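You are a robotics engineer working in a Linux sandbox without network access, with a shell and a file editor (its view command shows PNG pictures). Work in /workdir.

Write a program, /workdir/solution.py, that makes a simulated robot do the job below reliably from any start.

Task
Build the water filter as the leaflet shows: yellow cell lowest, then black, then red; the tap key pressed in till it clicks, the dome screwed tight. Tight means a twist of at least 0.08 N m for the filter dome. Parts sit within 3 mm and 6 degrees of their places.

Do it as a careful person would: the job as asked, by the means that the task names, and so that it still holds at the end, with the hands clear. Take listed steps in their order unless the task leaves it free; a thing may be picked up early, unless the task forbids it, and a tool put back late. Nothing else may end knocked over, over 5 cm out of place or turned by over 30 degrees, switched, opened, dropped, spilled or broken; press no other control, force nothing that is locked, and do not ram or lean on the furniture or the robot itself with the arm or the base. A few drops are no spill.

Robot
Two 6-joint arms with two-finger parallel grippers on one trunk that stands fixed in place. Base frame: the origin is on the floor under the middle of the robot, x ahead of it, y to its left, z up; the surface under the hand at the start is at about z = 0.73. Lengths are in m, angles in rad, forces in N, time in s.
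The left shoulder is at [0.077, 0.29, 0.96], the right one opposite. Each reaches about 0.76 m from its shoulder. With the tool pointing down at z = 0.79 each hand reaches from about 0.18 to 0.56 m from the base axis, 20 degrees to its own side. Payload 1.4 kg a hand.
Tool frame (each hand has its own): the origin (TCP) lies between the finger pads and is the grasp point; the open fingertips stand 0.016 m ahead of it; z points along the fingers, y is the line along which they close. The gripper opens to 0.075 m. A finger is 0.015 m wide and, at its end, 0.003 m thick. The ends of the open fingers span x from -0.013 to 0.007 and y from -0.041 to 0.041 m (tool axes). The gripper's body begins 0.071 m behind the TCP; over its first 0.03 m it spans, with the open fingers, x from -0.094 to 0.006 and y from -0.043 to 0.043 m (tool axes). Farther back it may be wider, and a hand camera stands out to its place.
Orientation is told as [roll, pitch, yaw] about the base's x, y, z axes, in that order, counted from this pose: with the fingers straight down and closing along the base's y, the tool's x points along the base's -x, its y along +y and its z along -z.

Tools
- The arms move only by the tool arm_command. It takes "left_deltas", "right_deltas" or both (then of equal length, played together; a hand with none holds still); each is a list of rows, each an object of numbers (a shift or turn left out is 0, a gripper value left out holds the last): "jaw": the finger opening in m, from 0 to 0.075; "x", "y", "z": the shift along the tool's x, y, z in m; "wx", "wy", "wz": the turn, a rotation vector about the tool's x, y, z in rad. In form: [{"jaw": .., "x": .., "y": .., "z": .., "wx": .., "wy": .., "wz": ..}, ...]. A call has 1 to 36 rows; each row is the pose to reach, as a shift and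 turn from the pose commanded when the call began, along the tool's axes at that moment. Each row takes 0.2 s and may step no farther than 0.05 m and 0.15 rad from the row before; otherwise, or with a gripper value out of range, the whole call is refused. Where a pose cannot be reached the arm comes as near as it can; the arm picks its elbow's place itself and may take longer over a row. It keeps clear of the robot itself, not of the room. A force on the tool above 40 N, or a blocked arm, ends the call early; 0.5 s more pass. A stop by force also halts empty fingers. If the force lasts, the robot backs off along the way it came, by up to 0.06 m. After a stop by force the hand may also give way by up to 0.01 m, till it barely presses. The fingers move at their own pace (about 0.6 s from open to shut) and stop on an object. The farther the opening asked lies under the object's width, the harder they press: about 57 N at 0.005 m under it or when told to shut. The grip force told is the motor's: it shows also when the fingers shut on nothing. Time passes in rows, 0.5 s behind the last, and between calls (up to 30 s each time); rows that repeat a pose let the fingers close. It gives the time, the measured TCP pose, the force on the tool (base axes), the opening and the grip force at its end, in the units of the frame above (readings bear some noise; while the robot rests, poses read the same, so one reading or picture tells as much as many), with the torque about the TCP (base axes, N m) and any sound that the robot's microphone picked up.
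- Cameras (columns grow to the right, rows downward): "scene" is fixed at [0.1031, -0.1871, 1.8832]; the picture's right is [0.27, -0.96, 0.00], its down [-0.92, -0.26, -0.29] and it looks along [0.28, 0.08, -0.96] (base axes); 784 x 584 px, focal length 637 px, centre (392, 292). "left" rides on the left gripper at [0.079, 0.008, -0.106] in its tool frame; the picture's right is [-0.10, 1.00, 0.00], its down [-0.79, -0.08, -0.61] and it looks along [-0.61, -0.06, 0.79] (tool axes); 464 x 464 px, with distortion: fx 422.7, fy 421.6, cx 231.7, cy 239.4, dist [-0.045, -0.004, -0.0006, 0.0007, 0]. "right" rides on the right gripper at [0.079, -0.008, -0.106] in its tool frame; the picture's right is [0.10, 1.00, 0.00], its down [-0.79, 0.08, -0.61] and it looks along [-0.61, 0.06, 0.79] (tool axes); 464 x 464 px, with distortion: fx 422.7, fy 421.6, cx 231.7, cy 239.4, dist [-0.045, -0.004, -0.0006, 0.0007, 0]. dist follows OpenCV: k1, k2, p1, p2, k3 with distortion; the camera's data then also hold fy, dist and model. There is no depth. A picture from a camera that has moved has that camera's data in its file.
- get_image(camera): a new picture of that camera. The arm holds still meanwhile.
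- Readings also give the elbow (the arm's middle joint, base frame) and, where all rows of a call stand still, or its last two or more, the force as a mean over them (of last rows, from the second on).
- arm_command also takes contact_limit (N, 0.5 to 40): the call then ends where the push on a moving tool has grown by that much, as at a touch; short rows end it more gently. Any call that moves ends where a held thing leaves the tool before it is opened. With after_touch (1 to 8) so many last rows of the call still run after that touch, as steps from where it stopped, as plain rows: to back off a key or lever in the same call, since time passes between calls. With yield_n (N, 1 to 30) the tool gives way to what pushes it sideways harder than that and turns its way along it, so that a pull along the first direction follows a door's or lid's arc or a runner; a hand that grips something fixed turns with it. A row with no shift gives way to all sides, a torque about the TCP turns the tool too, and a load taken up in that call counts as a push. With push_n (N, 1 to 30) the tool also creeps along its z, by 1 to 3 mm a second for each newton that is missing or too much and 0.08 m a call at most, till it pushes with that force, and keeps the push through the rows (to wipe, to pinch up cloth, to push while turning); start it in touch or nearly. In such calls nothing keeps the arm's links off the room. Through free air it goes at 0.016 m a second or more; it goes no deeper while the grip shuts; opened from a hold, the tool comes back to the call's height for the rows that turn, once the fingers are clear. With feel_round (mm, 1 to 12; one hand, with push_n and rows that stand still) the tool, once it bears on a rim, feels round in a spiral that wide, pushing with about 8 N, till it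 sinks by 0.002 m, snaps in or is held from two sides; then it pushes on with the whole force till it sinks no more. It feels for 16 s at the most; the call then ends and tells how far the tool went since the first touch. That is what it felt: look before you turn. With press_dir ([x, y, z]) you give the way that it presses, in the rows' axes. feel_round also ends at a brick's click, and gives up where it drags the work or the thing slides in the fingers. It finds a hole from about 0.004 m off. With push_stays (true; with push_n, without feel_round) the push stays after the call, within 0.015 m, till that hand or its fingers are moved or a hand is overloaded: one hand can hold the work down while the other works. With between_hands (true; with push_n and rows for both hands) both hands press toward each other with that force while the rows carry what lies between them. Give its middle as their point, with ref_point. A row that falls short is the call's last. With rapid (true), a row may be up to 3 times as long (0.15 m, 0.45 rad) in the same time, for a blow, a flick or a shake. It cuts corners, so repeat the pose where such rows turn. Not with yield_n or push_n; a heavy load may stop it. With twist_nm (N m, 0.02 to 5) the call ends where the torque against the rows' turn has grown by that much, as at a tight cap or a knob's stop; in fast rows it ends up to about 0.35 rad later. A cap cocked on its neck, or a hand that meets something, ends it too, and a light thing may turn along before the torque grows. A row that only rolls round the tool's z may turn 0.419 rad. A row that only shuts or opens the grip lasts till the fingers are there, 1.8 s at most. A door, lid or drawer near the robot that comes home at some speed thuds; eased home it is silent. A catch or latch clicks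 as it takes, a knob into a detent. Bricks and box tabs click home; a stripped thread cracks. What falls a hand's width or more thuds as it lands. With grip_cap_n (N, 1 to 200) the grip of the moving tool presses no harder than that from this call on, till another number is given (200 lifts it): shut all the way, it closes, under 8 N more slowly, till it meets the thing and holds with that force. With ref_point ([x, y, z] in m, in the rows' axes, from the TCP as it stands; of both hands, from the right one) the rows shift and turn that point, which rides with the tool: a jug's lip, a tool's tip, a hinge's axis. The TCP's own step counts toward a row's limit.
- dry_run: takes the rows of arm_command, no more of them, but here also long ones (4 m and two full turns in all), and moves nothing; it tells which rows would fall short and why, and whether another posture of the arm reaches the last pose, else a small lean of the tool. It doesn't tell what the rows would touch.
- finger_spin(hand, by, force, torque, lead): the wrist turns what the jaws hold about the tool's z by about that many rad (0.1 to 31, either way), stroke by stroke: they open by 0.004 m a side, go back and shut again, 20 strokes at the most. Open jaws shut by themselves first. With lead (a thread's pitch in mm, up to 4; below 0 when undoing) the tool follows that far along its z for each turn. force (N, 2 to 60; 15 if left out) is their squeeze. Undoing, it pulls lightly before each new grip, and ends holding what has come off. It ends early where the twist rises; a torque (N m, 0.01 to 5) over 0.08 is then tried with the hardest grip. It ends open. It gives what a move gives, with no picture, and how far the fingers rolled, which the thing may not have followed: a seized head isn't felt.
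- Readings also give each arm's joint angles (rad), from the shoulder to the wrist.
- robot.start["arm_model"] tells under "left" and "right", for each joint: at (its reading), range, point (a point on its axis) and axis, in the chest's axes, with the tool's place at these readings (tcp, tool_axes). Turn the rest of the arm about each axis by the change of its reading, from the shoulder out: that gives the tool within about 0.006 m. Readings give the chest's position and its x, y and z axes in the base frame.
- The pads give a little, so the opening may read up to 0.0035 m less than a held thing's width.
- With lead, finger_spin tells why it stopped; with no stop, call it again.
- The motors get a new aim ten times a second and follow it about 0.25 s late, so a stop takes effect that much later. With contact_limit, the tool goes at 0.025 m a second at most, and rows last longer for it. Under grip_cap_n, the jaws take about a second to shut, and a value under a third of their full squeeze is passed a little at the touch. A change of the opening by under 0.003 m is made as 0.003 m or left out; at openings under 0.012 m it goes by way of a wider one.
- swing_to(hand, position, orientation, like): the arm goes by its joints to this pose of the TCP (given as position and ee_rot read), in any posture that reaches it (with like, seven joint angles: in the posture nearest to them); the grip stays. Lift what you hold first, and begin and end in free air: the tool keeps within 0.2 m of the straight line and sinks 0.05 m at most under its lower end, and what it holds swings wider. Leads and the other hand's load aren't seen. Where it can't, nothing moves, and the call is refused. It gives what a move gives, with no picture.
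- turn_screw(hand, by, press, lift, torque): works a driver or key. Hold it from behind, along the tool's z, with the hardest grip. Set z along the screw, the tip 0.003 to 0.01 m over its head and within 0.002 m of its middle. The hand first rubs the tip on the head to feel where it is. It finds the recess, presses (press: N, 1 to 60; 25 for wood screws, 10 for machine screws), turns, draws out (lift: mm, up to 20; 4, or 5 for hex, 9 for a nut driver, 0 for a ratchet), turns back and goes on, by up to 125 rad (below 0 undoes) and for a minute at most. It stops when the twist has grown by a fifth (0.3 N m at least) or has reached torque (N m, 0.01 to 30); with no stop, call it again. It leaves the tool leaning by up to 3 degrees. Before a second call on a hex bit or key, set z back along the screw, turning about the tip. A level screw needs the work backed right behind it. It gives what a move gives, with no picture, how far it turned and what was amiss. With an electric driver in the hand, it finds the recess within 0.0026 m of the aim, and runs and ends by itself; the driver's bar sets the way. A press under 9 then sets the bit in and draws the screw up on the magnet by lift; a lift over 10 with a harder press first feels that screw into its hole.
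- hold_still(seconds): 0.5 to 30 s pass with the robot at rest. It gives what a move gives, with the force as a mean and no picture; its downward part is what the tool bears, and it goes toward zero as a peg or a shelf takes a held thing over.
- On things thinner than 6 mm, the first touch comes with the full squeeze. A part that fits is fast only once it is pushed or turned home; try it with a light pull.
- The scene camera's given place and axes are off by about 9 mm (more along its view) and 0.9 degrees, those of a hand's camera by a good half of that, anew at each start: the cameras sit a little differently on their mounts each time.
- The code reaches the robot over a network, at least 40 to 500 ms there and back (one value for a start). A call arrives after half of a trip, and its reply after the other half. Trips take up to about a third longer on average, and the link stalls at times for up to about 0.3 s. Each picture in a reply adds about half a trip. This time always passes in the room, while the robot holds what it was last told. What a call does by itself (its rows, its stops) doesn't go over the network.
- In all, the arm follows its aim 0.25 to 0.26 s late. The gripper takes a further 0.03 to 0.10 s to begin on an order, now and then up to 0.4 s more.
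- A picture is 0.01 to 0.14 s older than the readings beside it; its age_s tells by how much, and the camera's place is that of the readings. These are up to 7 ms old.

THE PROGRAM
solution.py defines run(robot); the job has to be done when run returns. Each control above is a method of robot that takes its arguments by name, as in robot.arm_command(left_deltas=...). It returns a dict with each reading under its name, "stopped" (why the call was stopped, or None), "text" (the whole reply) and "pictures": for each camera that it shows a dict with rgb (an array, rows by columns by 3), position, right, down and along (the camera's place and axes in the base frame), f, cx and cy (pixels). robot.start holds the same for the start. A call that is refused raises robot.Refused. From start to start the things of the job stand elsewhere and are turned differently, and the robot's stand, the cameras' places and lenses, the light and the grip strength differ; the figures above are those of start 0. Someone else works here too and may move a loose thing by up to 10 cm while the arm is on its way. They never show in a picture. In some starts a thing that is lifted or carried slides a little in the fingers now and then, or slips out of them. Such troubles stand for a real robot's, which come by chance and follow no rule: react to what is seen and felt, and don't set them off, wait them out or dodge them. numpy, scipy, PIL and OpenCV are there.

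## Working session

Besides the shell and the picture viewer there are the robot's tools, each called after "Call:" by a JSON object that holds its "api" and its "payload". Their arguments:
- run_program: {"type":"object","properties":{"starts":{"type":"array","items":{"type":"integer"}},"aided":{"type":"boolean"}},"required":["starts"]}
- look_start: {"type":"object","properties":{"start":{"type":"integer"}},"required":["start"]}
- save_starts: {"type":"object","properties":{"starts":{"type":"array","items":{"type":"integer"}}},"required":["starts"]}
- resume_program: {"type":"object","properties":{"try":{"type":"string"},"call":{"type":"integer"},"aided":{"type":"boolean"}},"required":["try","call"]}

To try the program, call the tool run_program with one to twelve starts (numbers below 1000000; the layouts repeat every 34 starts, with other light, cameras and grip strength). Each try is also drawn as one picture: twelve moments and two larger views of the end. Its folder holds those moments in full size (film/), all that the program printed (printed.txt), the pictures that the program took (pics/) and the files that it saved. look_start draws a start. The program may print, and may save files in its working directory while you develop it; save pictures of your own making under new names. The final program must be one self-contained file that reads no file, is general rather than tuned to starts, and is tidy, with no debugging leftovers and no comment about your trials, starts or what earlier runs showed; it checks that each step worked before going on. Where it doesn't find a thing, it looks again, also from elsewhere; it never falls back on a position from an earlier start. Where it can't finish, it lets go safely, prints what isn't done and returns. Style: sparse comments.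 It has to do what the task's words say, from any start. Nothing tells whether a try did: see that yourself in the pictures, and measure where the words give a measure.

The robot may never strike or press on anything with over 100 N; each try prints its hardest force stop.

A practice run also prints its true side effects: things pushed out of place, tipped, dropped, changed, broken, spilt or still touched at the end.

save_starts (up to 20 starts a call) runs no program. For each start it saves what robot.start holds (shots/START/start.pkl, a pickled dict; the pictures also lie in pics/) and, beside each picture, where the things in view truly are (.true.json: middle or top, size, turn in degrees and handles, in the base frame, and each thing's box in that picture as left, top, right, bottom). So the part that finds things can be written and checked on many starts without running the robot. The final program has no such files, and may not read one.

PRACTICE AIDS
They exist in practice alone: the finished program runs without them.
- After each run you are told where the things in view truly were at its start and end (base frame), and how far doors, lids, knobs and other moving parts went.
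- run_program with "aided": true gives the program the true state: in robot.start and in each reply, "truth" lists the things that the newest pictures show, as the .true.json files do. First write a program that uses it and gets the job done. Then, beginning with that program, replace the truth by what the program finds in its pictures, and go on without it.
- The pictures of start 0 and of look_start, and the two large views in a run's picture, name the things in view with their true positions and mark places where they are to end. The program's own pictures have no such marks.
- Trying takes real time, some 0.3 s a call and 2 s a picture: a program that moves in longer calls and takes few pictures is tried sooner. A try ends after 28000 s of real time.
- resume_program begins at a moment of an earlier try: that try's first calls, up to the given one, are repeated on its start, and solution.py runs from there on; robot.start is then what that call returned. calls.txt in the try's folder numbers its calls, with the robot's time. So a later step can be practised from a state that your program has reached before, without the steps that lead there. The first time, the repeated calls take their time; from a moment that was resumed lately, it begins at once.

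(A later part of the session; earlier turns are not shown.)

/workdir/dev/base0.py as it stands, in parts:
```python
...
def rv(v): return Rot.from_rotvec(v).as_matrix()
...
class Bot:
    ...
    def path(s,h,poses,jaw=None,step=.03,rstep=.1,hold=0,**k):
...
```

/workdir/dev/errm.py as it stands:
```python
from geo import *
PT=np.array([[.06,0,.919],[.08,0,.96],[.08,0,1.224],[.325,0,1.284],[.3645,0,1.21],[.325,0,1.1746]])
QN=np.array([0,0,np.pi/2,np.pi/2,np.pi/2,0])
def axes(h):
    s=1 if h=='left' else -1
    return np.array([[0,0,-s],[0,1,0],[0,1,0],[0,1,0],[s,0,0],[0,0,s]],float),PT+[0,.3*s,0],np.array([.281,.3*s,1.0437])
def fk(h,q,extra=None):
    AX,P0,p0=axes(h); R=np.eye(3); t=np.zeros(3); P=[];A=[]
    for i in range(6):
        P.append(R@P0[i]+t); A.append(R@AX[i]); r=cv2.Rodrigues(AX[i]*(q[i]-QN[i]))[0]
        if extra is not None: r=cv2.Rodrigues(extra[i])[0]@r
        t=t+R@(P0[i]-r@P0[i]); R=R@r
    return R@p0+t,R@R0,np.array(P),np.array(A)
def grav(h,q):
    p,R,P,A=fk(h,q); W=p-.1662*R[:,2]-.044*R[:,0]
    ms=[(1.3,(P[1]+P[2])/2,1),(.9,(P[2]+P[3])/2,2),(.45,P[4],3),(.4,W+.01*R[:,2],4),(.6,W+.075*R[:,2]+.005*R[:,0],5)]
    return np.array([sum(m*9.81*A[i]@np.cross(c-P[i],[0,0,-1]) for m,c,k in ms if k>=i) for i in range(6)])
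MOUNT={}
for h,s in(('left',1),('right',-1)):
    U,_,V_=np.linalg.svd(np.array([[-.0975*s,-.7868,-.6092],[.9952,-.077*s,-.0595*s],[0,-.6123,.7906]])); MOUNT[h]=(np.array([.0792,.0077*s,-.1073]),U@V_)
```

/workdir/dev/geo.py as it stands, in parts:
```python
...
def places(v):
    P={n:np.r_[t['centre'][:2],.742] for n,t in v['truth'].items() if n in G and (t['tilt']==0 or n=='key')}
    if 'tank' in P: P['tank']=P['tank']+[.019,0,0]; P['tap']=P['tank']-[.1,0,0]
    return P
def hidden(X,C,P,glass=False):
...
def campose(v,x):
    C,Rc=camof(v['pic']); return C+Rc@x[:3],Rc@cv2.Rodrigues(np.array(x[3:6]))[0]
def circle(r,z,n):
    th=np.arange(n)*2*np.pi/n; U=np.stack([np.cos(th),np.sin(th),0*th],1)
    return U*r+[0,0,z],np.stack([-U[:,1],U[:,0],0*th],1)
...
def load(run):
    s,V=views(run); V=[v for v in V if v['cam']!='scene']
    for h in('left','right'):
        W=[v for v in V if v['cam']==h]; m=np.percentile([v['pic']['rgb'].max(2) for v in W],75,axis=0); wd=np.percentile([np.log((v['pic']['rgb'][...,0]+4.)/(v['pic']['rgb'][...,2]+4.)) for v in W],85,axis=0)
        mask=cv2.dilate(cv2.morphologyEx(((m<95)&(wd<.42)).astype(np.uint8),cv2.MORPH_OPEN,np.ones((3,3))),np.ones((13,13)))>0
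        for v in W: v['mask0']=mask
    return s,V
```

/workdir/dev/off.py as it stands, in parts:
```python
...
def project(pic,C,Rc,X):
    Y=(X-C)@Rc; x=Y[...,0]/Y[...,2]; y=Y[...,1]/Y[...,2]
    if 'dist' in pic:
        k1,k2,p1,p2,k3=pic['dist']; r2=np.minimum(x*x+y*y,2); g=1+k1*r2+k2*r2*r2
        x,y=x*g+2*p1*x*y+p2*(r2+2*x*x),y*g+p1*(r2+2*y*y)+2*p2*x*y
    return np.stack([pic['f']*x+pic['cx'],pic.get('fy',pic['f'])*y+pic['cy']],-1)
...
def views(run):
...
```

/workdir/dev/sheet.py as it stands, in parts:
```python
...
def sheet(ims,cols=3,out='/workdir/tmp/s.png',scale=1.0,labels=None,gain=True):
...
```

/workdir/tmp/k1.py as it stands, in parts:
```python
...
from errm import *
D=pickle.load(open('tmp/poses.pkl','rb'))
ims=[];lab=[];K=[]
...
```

View /workdir/tmp/s.png

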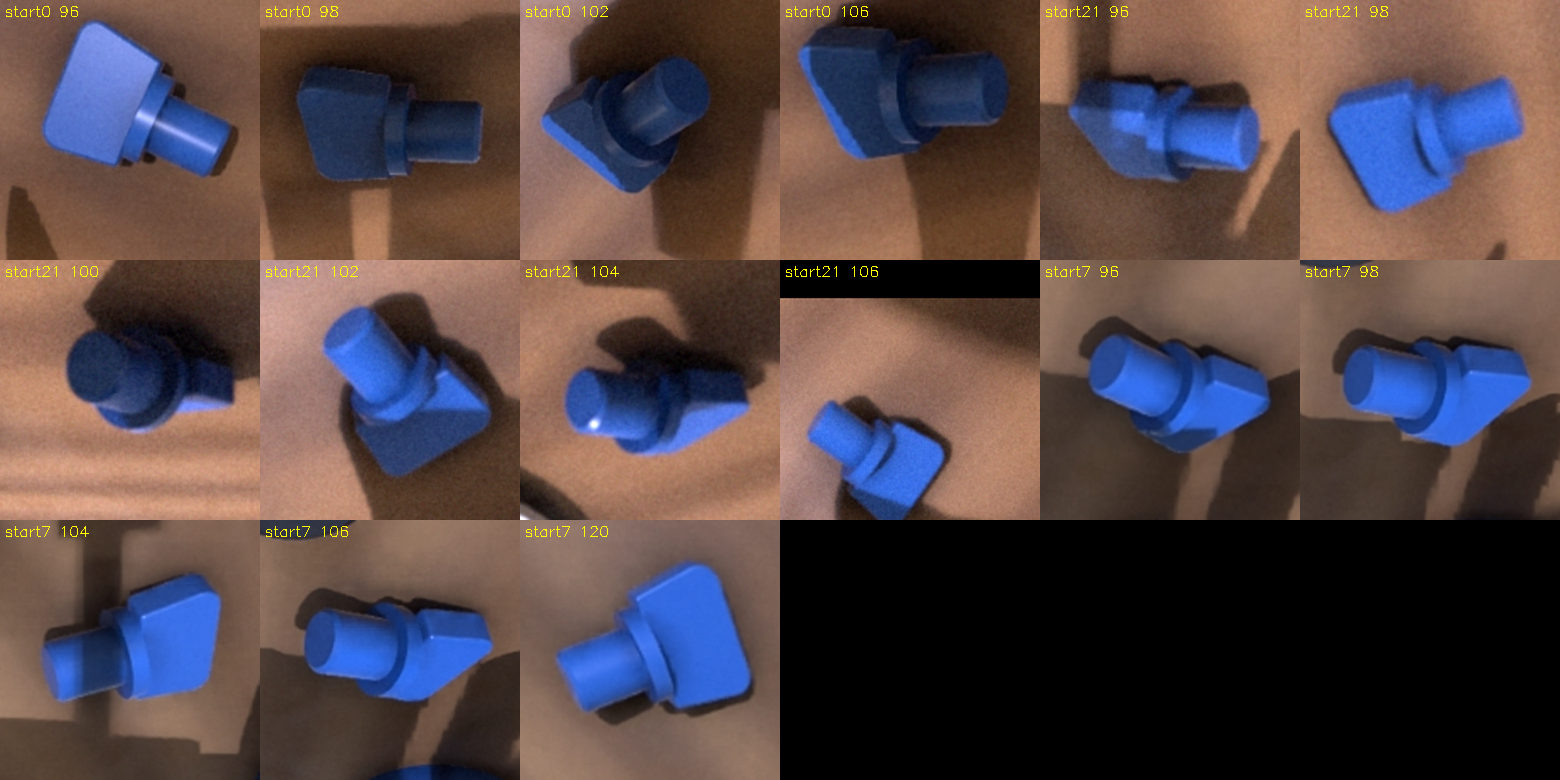

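View /workdir/tmp/sheet1.png

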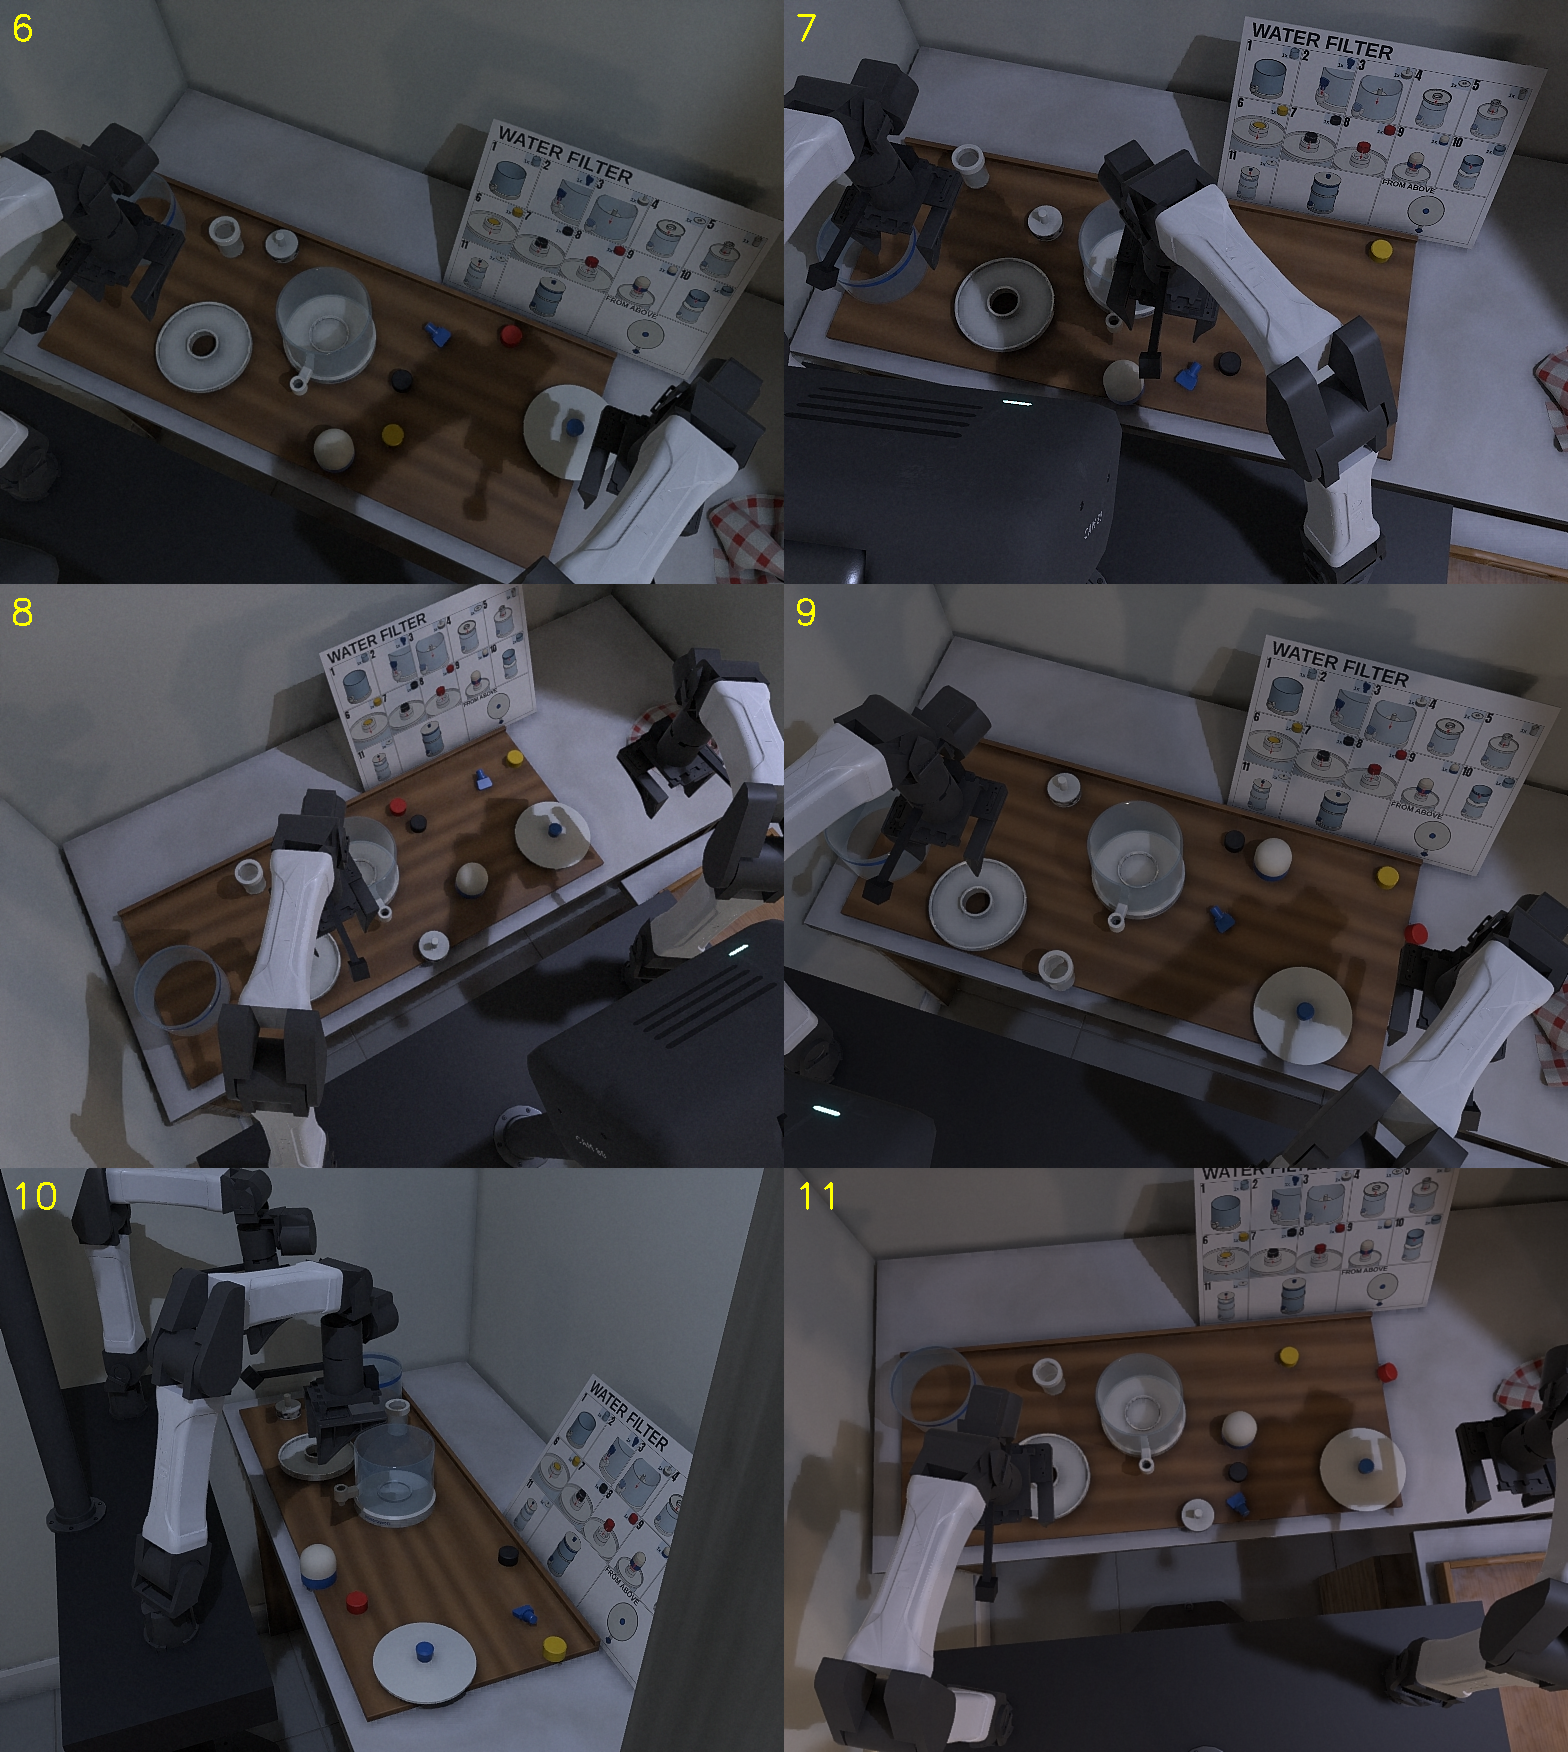

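```bash
cd /workdir; cat > tmp/j1.py <<'E'
import sys; sys.path.insert(0,'dev')
from errm import *
s,V=views('006_start0'); V=[v for v in V if v['tag']=='jaw']
sheet([v['pic']['rgb'][:,:,::-1] for v in V]+[s['pictures']['right']['rgb'][:,:,::-1]],3,labels=[v['w'] for v in V]+['r'],scale=1.1,out='tmp/s2.png')
E
python tmp/j1.py
```

```text
(no output)
```

View /workdir/tmp/s2.png

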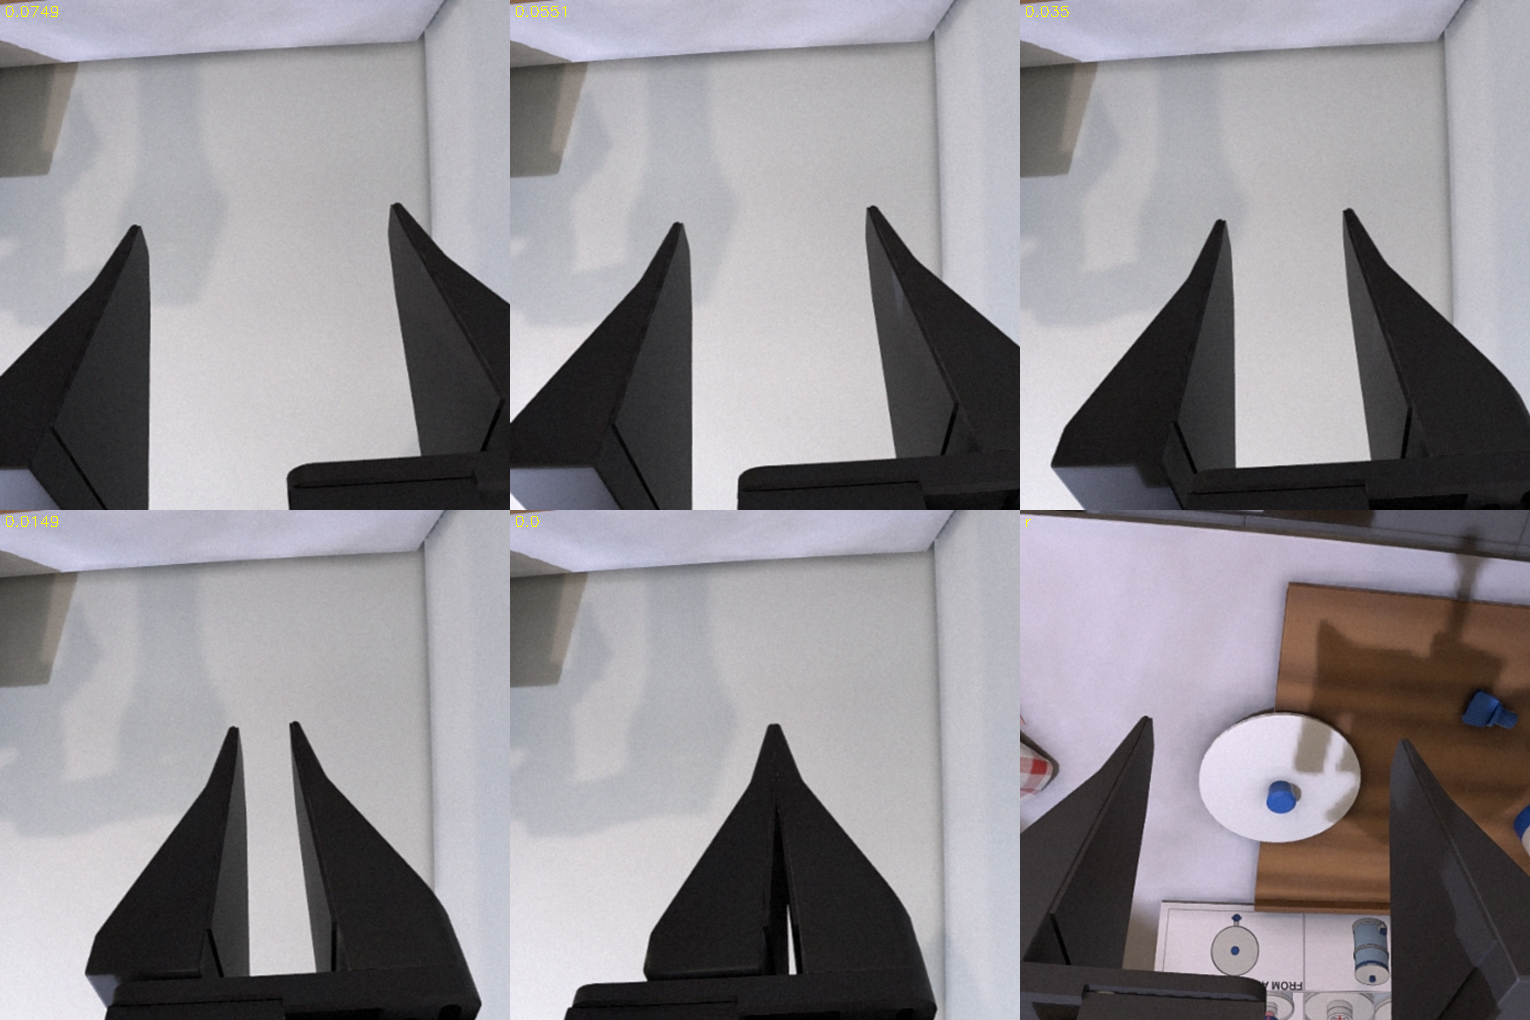

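```bash
cd /workdir; cat > tmp/col.py <<'E'
import sys,json; sys.path.insert(0,'dev')
from errm import *
import matplotlib; matplotlib.use('Agg'); import matplotlib.pyplot as plt
D=pickle.load(open('tmp/poses.pkl','rb')); rng=np.random.default_rng(0)
S={}
def add(k,im,u,cam): 
    S.setdefault((cam,k),[]).append(im[u[:,1].astype(int),u[:,0].astype(int)])
def disc(r,z,n=20): 
    a=rng.uniform(0,6.3,n); return np.c_[r*np.cos(a),r*np.sin(a),np.full(n,z)]*1e-3
PTS={'yellow':[(10,20),(16.4,10)],'red':[(10,20),(16.4,10)],'black':[(10,20),(16.4,10)],'lid':[(50,12)],'deck':[(50,13)],'case':[(18,21)],'dome':[(20,54),(29,32)],'sleeve':[(21,65),(24.6,58)],'key':[(2,12)]}
for run in sorted(set(v['run'] for v in D)):
  s,V=views(run); V={(v['i'],v['cam']):v for v in V}
  for v in D:
    if v['run']!=run or v['qual']<.5: continue
    w=V[v['i'],v['cam']]; v['truth']=w['truth']; v['pic']=w['pic']; P=places(v)
    im=cv2.GaussianBlur(v['pic']['rgb'].astype(np.float32),(0,0),1); C,Rc=campose(v,v['x'])
    def put(k,X,glass=True):
        u=project(v['pic'],C,Rc,X); ok=((X-C)@Rc[:,2]>.05)&(u[:,0]>5)&(u[:,0]<458)&(u[:,1]>5)&(u[:,1]<410)&((u[:,1]<170)|(abs(u[:,0]-232)<70))&~hidden(X,C,P,glass)
        add(k,im,u[ok],'hand')
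    for n in PTS:
        if n in P:
            for r,z in PTS[n]: put(n,P[n]+disc(r,z))
    if 'lid' in P: put('knob',P['lid']+disc(6,39))
    if 'dome' in P: put('knob',P['dome']+disc(29,10))
    if 'ring' in P: put('ringwall',P['ring']+disc(70.5,45)); put('stripe',P['ring']+disc(70.5,73))
    if 'tank' in P: put('tankwall',P['tank']+disc(70.5,100))
    b=np.array(v['truth']['board']['centre']); put('wood',b+rng.uniform(-1,1,(100,3))*[.16,.41,0])
fig,ax=plt.subplots(3,4,figsize=(18,13)); ax=ax.ravel()
W=np.log(np.vstack(S['hand','wood'])+3)
for a,k in zip(ax,['yellow','red','black','key','knob','stripe','lid','dome','sleeve','case','ringwall','tankwall']):
    X=np.log(np.vstack(S['hand',k])+3)
    a.scatter(W[:,0]-W[:,1],W[:,2]-W[:,1],s=1,c='brown'); a.scatter(X[:,0]-X[:,1],X[:,2]-X[:,1],s=3,c=X[:,1],vmin=2.5,vmax=5.5); a.set_title(k); a.set_xlim(-1,1.7); a.set_ylim(-2,1); a.grid()
plt.tight_layout(); plt.savefig('tmp/s.png',dpi=80)
E
python tmp/col.py
```

```text
Traceback (most recent call last):
  File "/workdir/tmp/col.py", line 3, in <module>
    import matplotlib; matplotlib.use('Agg'); import matplotlib.pyplot as plt
    ^^^^^^^^^^^^^^^^^
ModuleNotFoundError: No module named 'matplotlib'
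```

View /workdir/tmp/s.png

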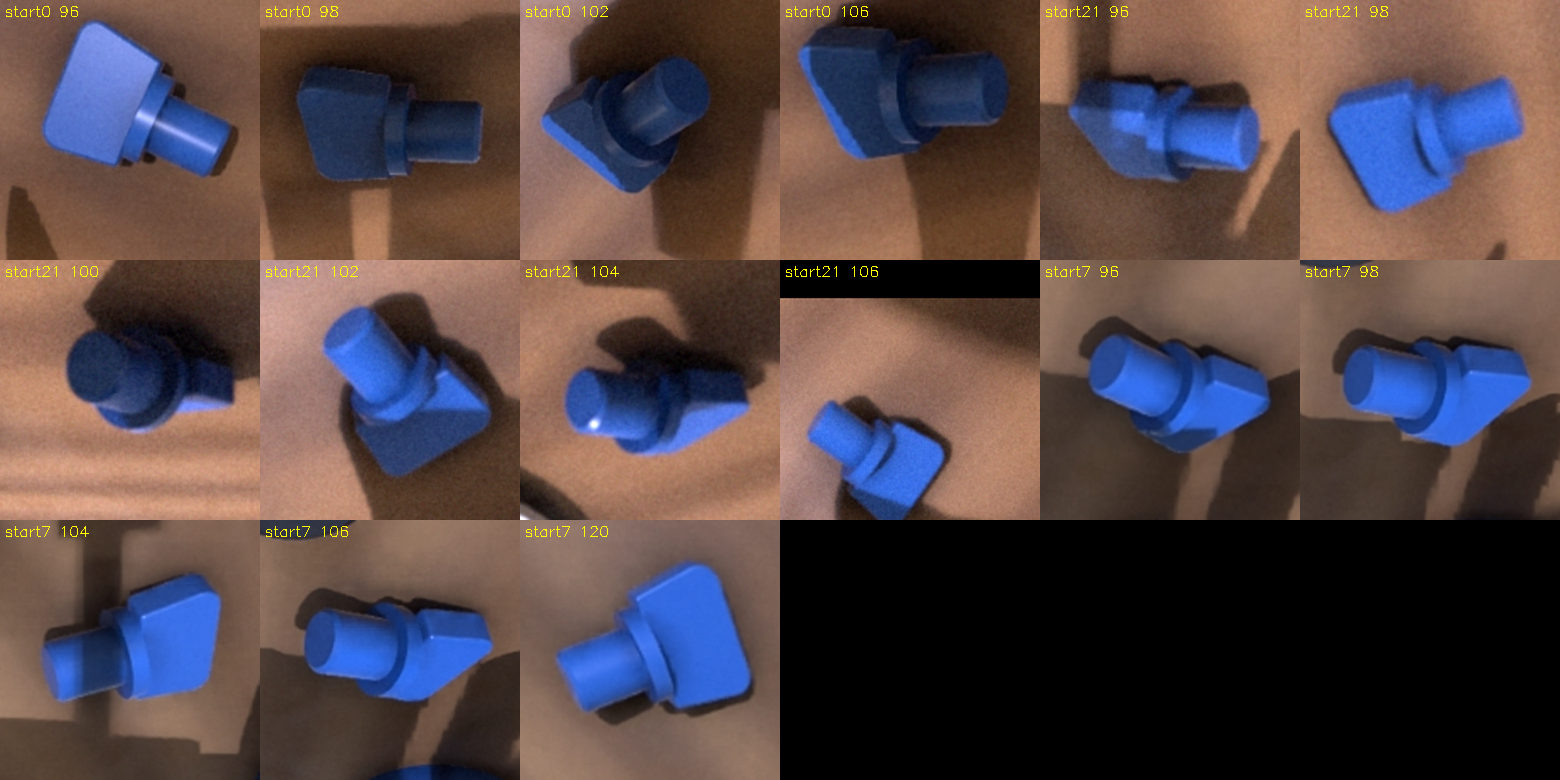

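```bash
cd /workdir; python - <<'E'
s=open('tmp/col.py').read()
s=s.replace("import matplotlib; matplotlib.use('Agg'); import matplotlib.pyplot as plt\n","")
s=s[:s.index('fig,ax=')]+'''
W=np.log(np.vstack(S['hand','wood'])+3); ims=[]; K=['yellow','red','black','key','knob','stripe','lid','dome','sleeve','case','ringwall','tankwall']
xy=lambda a,b:(int((a+1)*130),int((1.2-b)*110))
for k in K:
    X=np.log(np.vstack(S['hand',k])+3); im=np.full((350,370,3),255,np.uint8)
    for g in np.arange(-2,2,.5): cv2.line(im,xy(g,-2),xy(g,2),(200,200,200) if g else (0,0,0)); cv2.line(im,xy(-2,g),xy(2,g),(200,200,200) if g else (0,0,0))
    for w in W: cv2.circle(im,xy(w[0]-w[1],w[2]-w[1]),0,(60,120,200))
    for w in X: t=np.clip((w[1]-2.8)/2.5,0,1); cv2.circle(im,xy(w[0]-w[1],w[2]-w[1]),1,(255*(1-t),200*t,0))
    cv2.putText(im,k,(200,20),0,.6,(0,0,0)); ims.append(im); print(k,np.percentile(np.exp(X[:,1])-3,[3,25,50,75,97]).round())
print(np.percentile(np.exp(W[:,1])-3,[3,25,50,75,97]).round())
sheet(ims,4,gain=False)
'''
open('tmp/col.py','w').write(s)
E
python tmp/col.py
```

```text
Traceback (most recent call last):
  File "/workdir/tmp/col.py", line 34, in <module>
    for w in X: t=np.clip((w[1]-2.8)/2.5,0,1); cv2.circle(im,xy(w[0]-w[1],w[2]-w[1]),1,(255*(1-t),200*t,0))
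                                               ~~~~~~~~~~^^^^^^^^^^^^^^^^^^^^^^^^^^^^^^^^^^^^^^^^^^^^^^^^^^
cv2.error: OpenCV(4.12.0) :-1: error: (-5:Bad argument) in function 'circle'
> Overload resolution failed:
>  - Scalar value for argument 'color' is not numeric
>  - Scalar value for argument 'color' is not numeric
```

View /workdir/tmp/s.png

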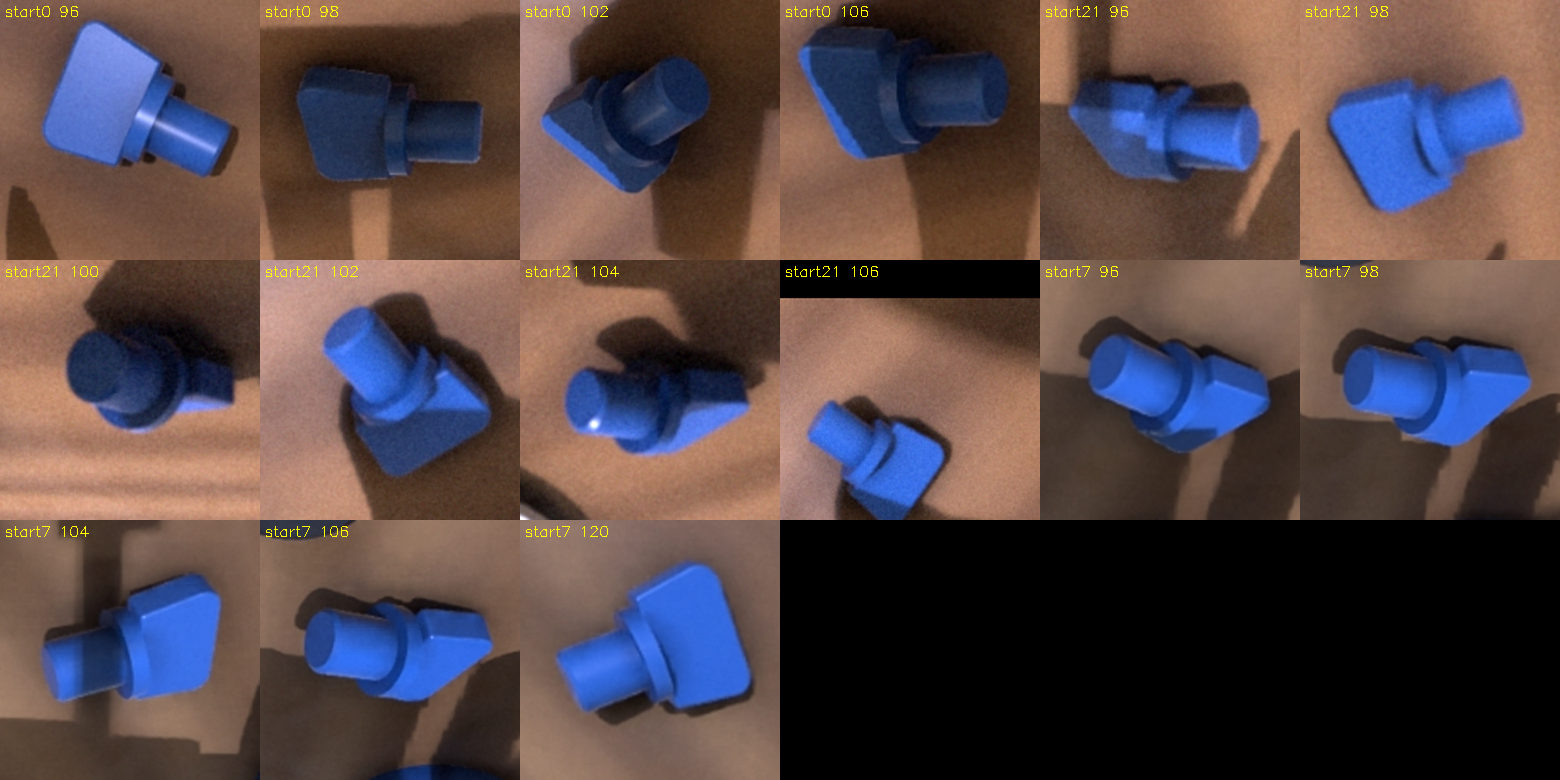

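```bash
cd /workdir; rm tmp/s.png; sed -i 's/t=np.clip((w\[1\]-2.8)\/2.5,0,1)/t=float(np.clip((w[1]-2.8)\/2.5,0,1))/' tmp/col.py; python tmp/col.py
```

```text
yellow [ 36.  63. 125. 139. 156.]
red [ 8. 18. 30. 39. 56.]
black [ 7. 17. 25. 34. 50.]Traceback (most recent call last):
  File "/workdir/tmp/col.py", line 35, in <module>
    cv2.putText(im,k,(200,20),0,.6,(0,0,0)); ims.append(im); print(k,np.percentile(np.exp(X[:,1])-3,[3,25,50,75,97]).round())
                                                                     ~~~~~~~~~~~~~^^^^^^^^^^^^^^^^^^^^^^^^^^^^^^^^^^
    return _quantile_unchecked(
        a, q, axis, out, overwrite_input, method, keepdims, weights)
    return _ureduce(a,
                    func=_quantile_ureduce_func,
    ...<5 lines>...
                    overwrite_input=overwrite_input,
                    method=method)
    r = func(a, **kwargs)
    result = _quantile(arr,
                       quantiles=q,
    ...<2 lines>...
                       out=out,
                       weights=wgt)
    slices_having_nans = np.isnan(arr[-1, ...])
                                  ~~~^^^^^^^^^
IndexError: index -1 is out of bounds for axis 0 with size 0
```

View /workdir/tmp/s.png

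```text
The path /workdir/tmp/s.png does not exist. Please provide a valid path.
```

```bash
cd /workdir; sed -i "s/'key':\[(2,12)\]/'key':[(2,22)]/" tmp/col.py; python tmp/col.py
```

```text
yellow [ 36.  63. 125. 139. 156.]
red [ 8. 18. 30. 39. 56.]
black [ 7. 17. 25. 34. 50.]
key [ 21.  41.  59.  73. 124.]
knob [16. 32. 45. 71. 98.]
stripe [ 32.  45.  54.  62. 110.]
lid [ 74.  96. 146. 177. 227.]
dome [ 53.  77.  98. 126. 169.]
sleeve [ 59.  95. 129. 147. 176.]
case [ 71.  95. 115. 140. 156.]
ringwall [ 50.  61.  71.  83. 118.]
tankwall [ 50.  72.  83. 100. 132.]
[25. 42. 54. 66. 93.]
```

View /workdir/tmp/s.png

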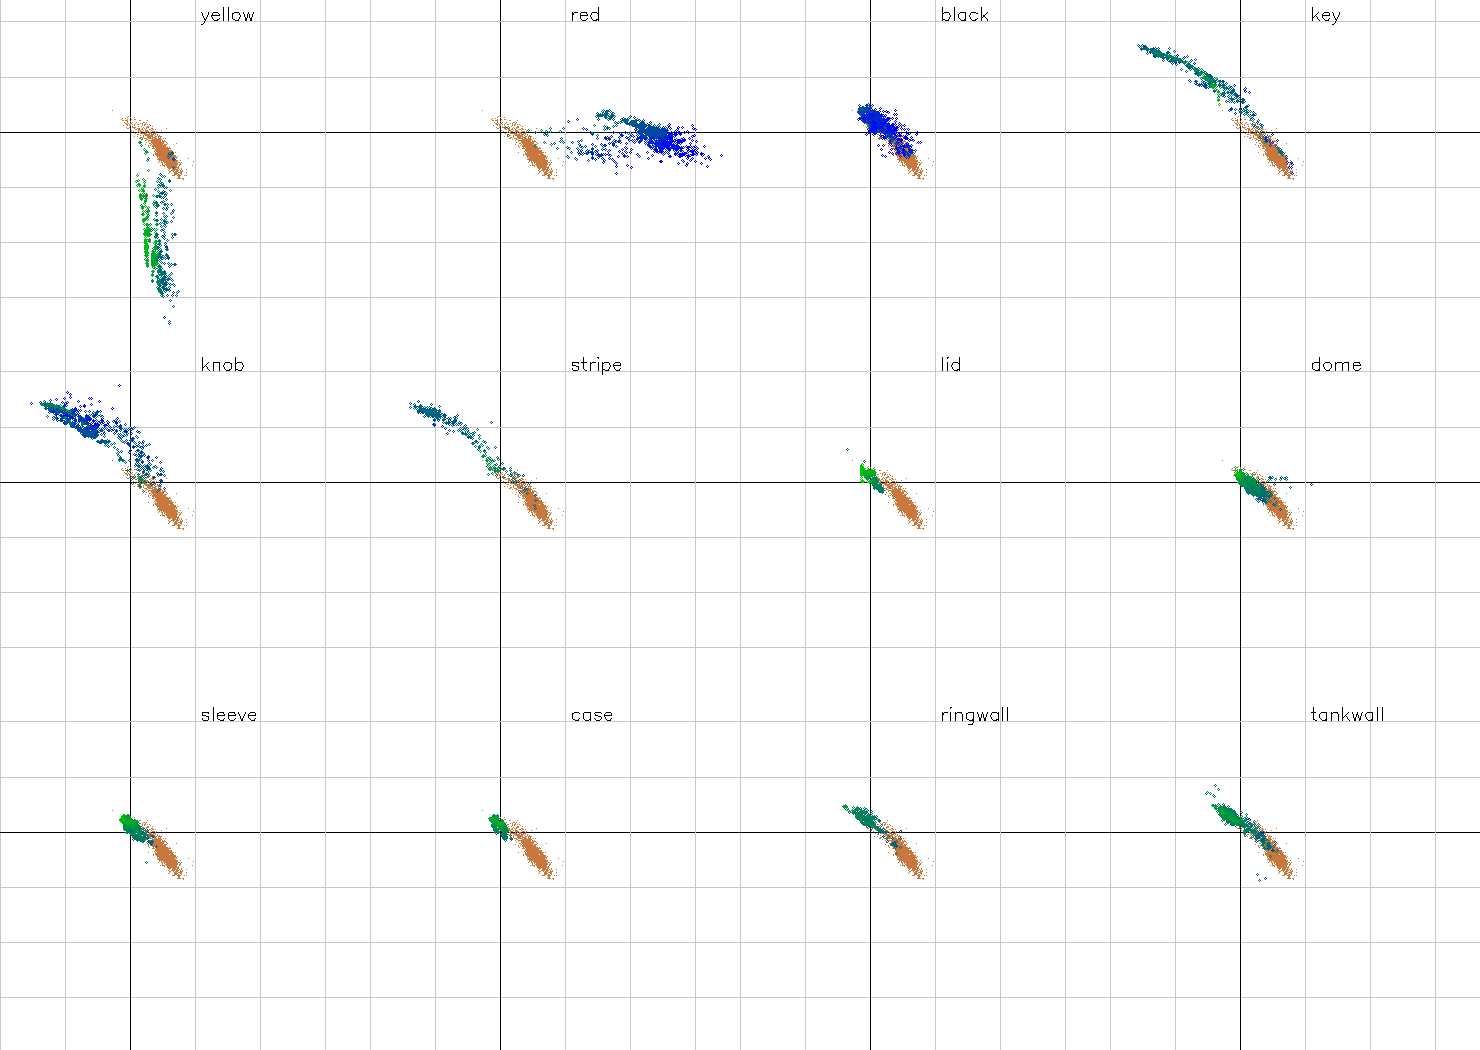

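```bash
cd /workdir; rm -f tmp/s.png; cat > tmp/j2.py <<'E'
import sys; sys.path.insert(0,'dev')
from errm import *
s,V=views('006_start0'); V=[v for v in V if v['tag']=='jaw']
c,M=MOUNT['left']
# contours of the dark region
def contour(v):
    g=cv2.GaussianBlur(v['pic']['rgb'].mean(2).astype(np.float32),(0,0),.7); G=cv2.resize(g,None,fx=4,fy=4,interpolation=cv2.INTER_CUBIC)
    th=(np.median(g[150:200,200:260])+35)/2
    m=(G<th).astype(np.uint8); m[:170*4]=0
    cs,_=cv2.findContours(m,cv2.RETR_EXTERNAL,cv2.CHAIN_APPROX_NONE); cs=sorted(cs,key=len)[-2:]
    return [(cv2.approxPolyDP(k,3,True)[:,0]+.5)/4-.5 for k in cs if len(k)>800]
for v in V:
    print(v['w'])
    for k in contour(v): print('  ',' '.join('(%.0f,%.0f)'%tuple(p) for p in k))
E
python tmp/j2.py
```

```text
0.0749
   (127,205) (121,204) (118,206) (82,258) (-0,341) (-0,432) (1,433) (-0,433) (-0,435) (2,437) (1,439) (4,440) (2,445) (3,448) (1,447) (1,445) (-0,443) (-0,463) (134,463) (136,266) (135,230) (129,208)
   (359,184) (355,186) (354,187) (352,207) (353,220) (359,269) (382,413) (381,414) (284,420) (271,423) (263,428) (260,434) (262,463) (463,463) (463,276) (406,233) (393,218) (391,214) (363,184)
0.0551
   (156,202) (151,201) (147,203) (117,255) (-0,384) (-0,430) (4,431) (5,433) (6,431) (10,432) (7,435) (7,438) (1,441) (-0,444) (5,446) (3,448) (16,463) (165,463) (164,259) (163,227)
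   (324,188) (323,218) (328,266) (350,415) (349,416) (230,423) (218,425) (212,428) (209,431) (207,435) (206,463) (463,463) (463,314) (373,239) (366,231) (334,188) (330,186)
0.035
   (463,376) (454,358) (437,337) (392,293) (335,241) (303,190) (298,189) (293,192) (294,223) (299,275) (319,417) (317,418) (196,425) (195,401) (194,281) (192,229) (187,201) (181,199) (176,202) (155,247) (150,255) (41,386) (30,414) (28,423) (58,460) (59,463) (463,463)
0.0149
   (437,447) (407,368) (394,346) (299,245) (294,238) (272,194) (269,191) (267,191) (263,194) (269,277) (287,419) (286,420) (231,423) (227,423) (226,422) (223,274) (220,222) (217,199) (216,197) (212,196) (209,197) (207,199) (186,251) (87,385) (77,419) (78,422) (85,432) (97,451) (97,454) (95,463) (432,463) (437,451)
0.0
   (388,452) (364,371) (359,361) (340,335) (266,246) (246,196) (244,194) (240,194) (236,194) (233,198) (219,244) (215,252) (128,383) (121,416) (121,421) (124,427) (115,429) (77,430) (66,432) (61,436) (56,450) (52,453) (49,463) (385,463)
```

```bash
cd /workdir; cat >> tmp/j2.py <<'E'
pts=[]
for v in V:
    g=cv2.GaussianBlur(v['pic']['rgb'].mean(2).astype(np.float32),(0,0),.7); G=cv2.resize(g,None,fx=4,fy=4,interpolation=cv2.INTER_CUBIC)
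    m=(G<(np.median(g[150:200,200:260])+35)/2).astype(np.uint8); m[:170*4]=0
    P=(np.vstack([k[:,0] for k in cv2.findContours(m,cv2.RETR_EXTERNAL,cv2.CHAIN_APPROX_NONE)[0] if len(k)>800])+.5)/4-.5
    P=P[(P[:,0]>2)&(P[:,0]<461)&(P[:,1]<(405 if v['w']>.05 else 375))]; pts.append(P[np.random.rand(len(P))<np.where(P[:,1]<260,.2,.06)])
# tip inner, tip outer, kink, outer base, far1, far2, far base
X0=np.array([[0,0,16],[0,2.6,16],[2,7,0],[5,26,-45],[-8,0,12],[-14,0,0],[-45,1,-60.]])
def outline(v,X,y,s):
    C=c+M@y[:3]*1e-3; Rc=M@rv(y[3:]*1e-3); Y=X*[1,s,1]*1e-3+[0,s*v['w']/2,0]
    L=lambda a,b:a+(b-a)*np.linspace(0,1,40)[:,None]
    return project(v['pic'],C,Rc,np.vstack([L(Y[6],Y[5]),L(Y[5],Y[4]),L(Y[4],Y[0]),L(Y[0],Y[1]),L(Y[1],Y[2]),L(Y[2],Y[3])]))
def f(x):
    X=x[6:].reshape(-1,3); r=[]
    for v,P in zip(V,pts):
        O=[outline(v,X,x[:6],s) for s in(-1,1)]; a=np.vstack([o[:-1] for o in O]); b=np.vstack([o[1:] for o in O]); d=b-a
        t=np.clip(((P[:,None]-a)*d).sum(2)/((d*d).sum(1)+1e-9),0,1); r.append(np.linalg.norm(P[:,None]-a-t[...,None]*d,axis=2).min(1))
    return np.r_[np.concatenate(r),x[:3]/5,x[3:6]/5,(X-X0).ravel()/30,(X[0]-X0[0])*[5,1,5],(X[3,2]+45)*3,(X[6,2]+60)*3]
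x=np.r_[np.zeros(6),X0.ravel()]
x[:6]=least_squares(lambda y:f(np.r_[y,x[6:]]),x[:6],loss='soft_l1').x
o=least_squares(f,x,loss='soft_l1',max_nfev=80); print(o.x[:6],'\n',o.x[6:].reshape(-1,3).round(1),np.percentile(o.fun[:-30],[50,90,99]))
E
OMP_NUM_THREADS=1 python tmp/j2.py | tail -10
```

```text
0.0
   (388,452) (364,371) (359,361) (340,335) (266,246) (246,196) (244,194) (240,194) (236,194) (233,198) (219,244) (215,252) (128,383) (121,416) (121,421) (124,427) (115,429) (77,430) (66,432) (61,436) (56,450) (52,453) (49,463) (385,463)
[  -5.7513  -25.9135    8.0376 -199.7755   23.2679   11.8306] 
 [[  0.   -0.   16.1]
 [  1.3   2.4  15.5]
 [  7.2   6.8 -11.2]
 [ 17.7  23.3 -53.6]
 [-11.    0.2  15.3]
 [-20.    0.1  -0.8]
 [-54.5   3.1 -60. ]] [0.2773 1.7247 2.699 ]
```

```bash
cd /workdir; python - <<'E'
s=open('tmp/j2.py').read()
s=s.replace("x[:3]/5,x[3:6]/5,","x[:3]/5,x[3:6]*[10,.5,.5],").replace("o=least_squares(f,x,loss='soft_l1',max_nfev=80)","o=least_squares(lambda x:np.r_[np.sign(f0:=f(x)[:-32])*np.sqrt(np.log1p(f0**2)),f(x)[-32:]*5],x,max_nfev=60)")
s+='''
ims=[]
for v in V[:5]:
    im=cv2.resize(v['pic']['rgb'][160:,:,::-1],None,fx=1.6,fy=1.6)
    for sg in(-1,1): cv2.polylines(im,[((outline(v,o.x[6:].reshape(-1,3),o.x[:6],sg)-[0,160]+.5)*1.6*8-4).astype(np.int32)],False,(0,0,255),1,cv2.LINE_AA,3)
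    ims.append(im)
sheet([ims[0],ims[2],ims[3],ims[4]],2)
'''
open('tmp/j2.py','w').write(s)
E
OMP_NUM_THREADS=1 python tmp/j2.py | tail -8
```

```text
[-2.2186  3.8692 11.5598 -0.0001  0.7077  0.6396] 
 [[  0.    0.4  16. ]
 [ -5.2   8.   -3.7]
 [  0.6  -4.4  12. ]
 [ -7.   25.5 -45.1]
 [-12.7   0.2  19.9]
 [-26.1   0.2   6.8]
 [-80.9   3.2 -60. ]] [0.3321 1.1779 2.0685]
```

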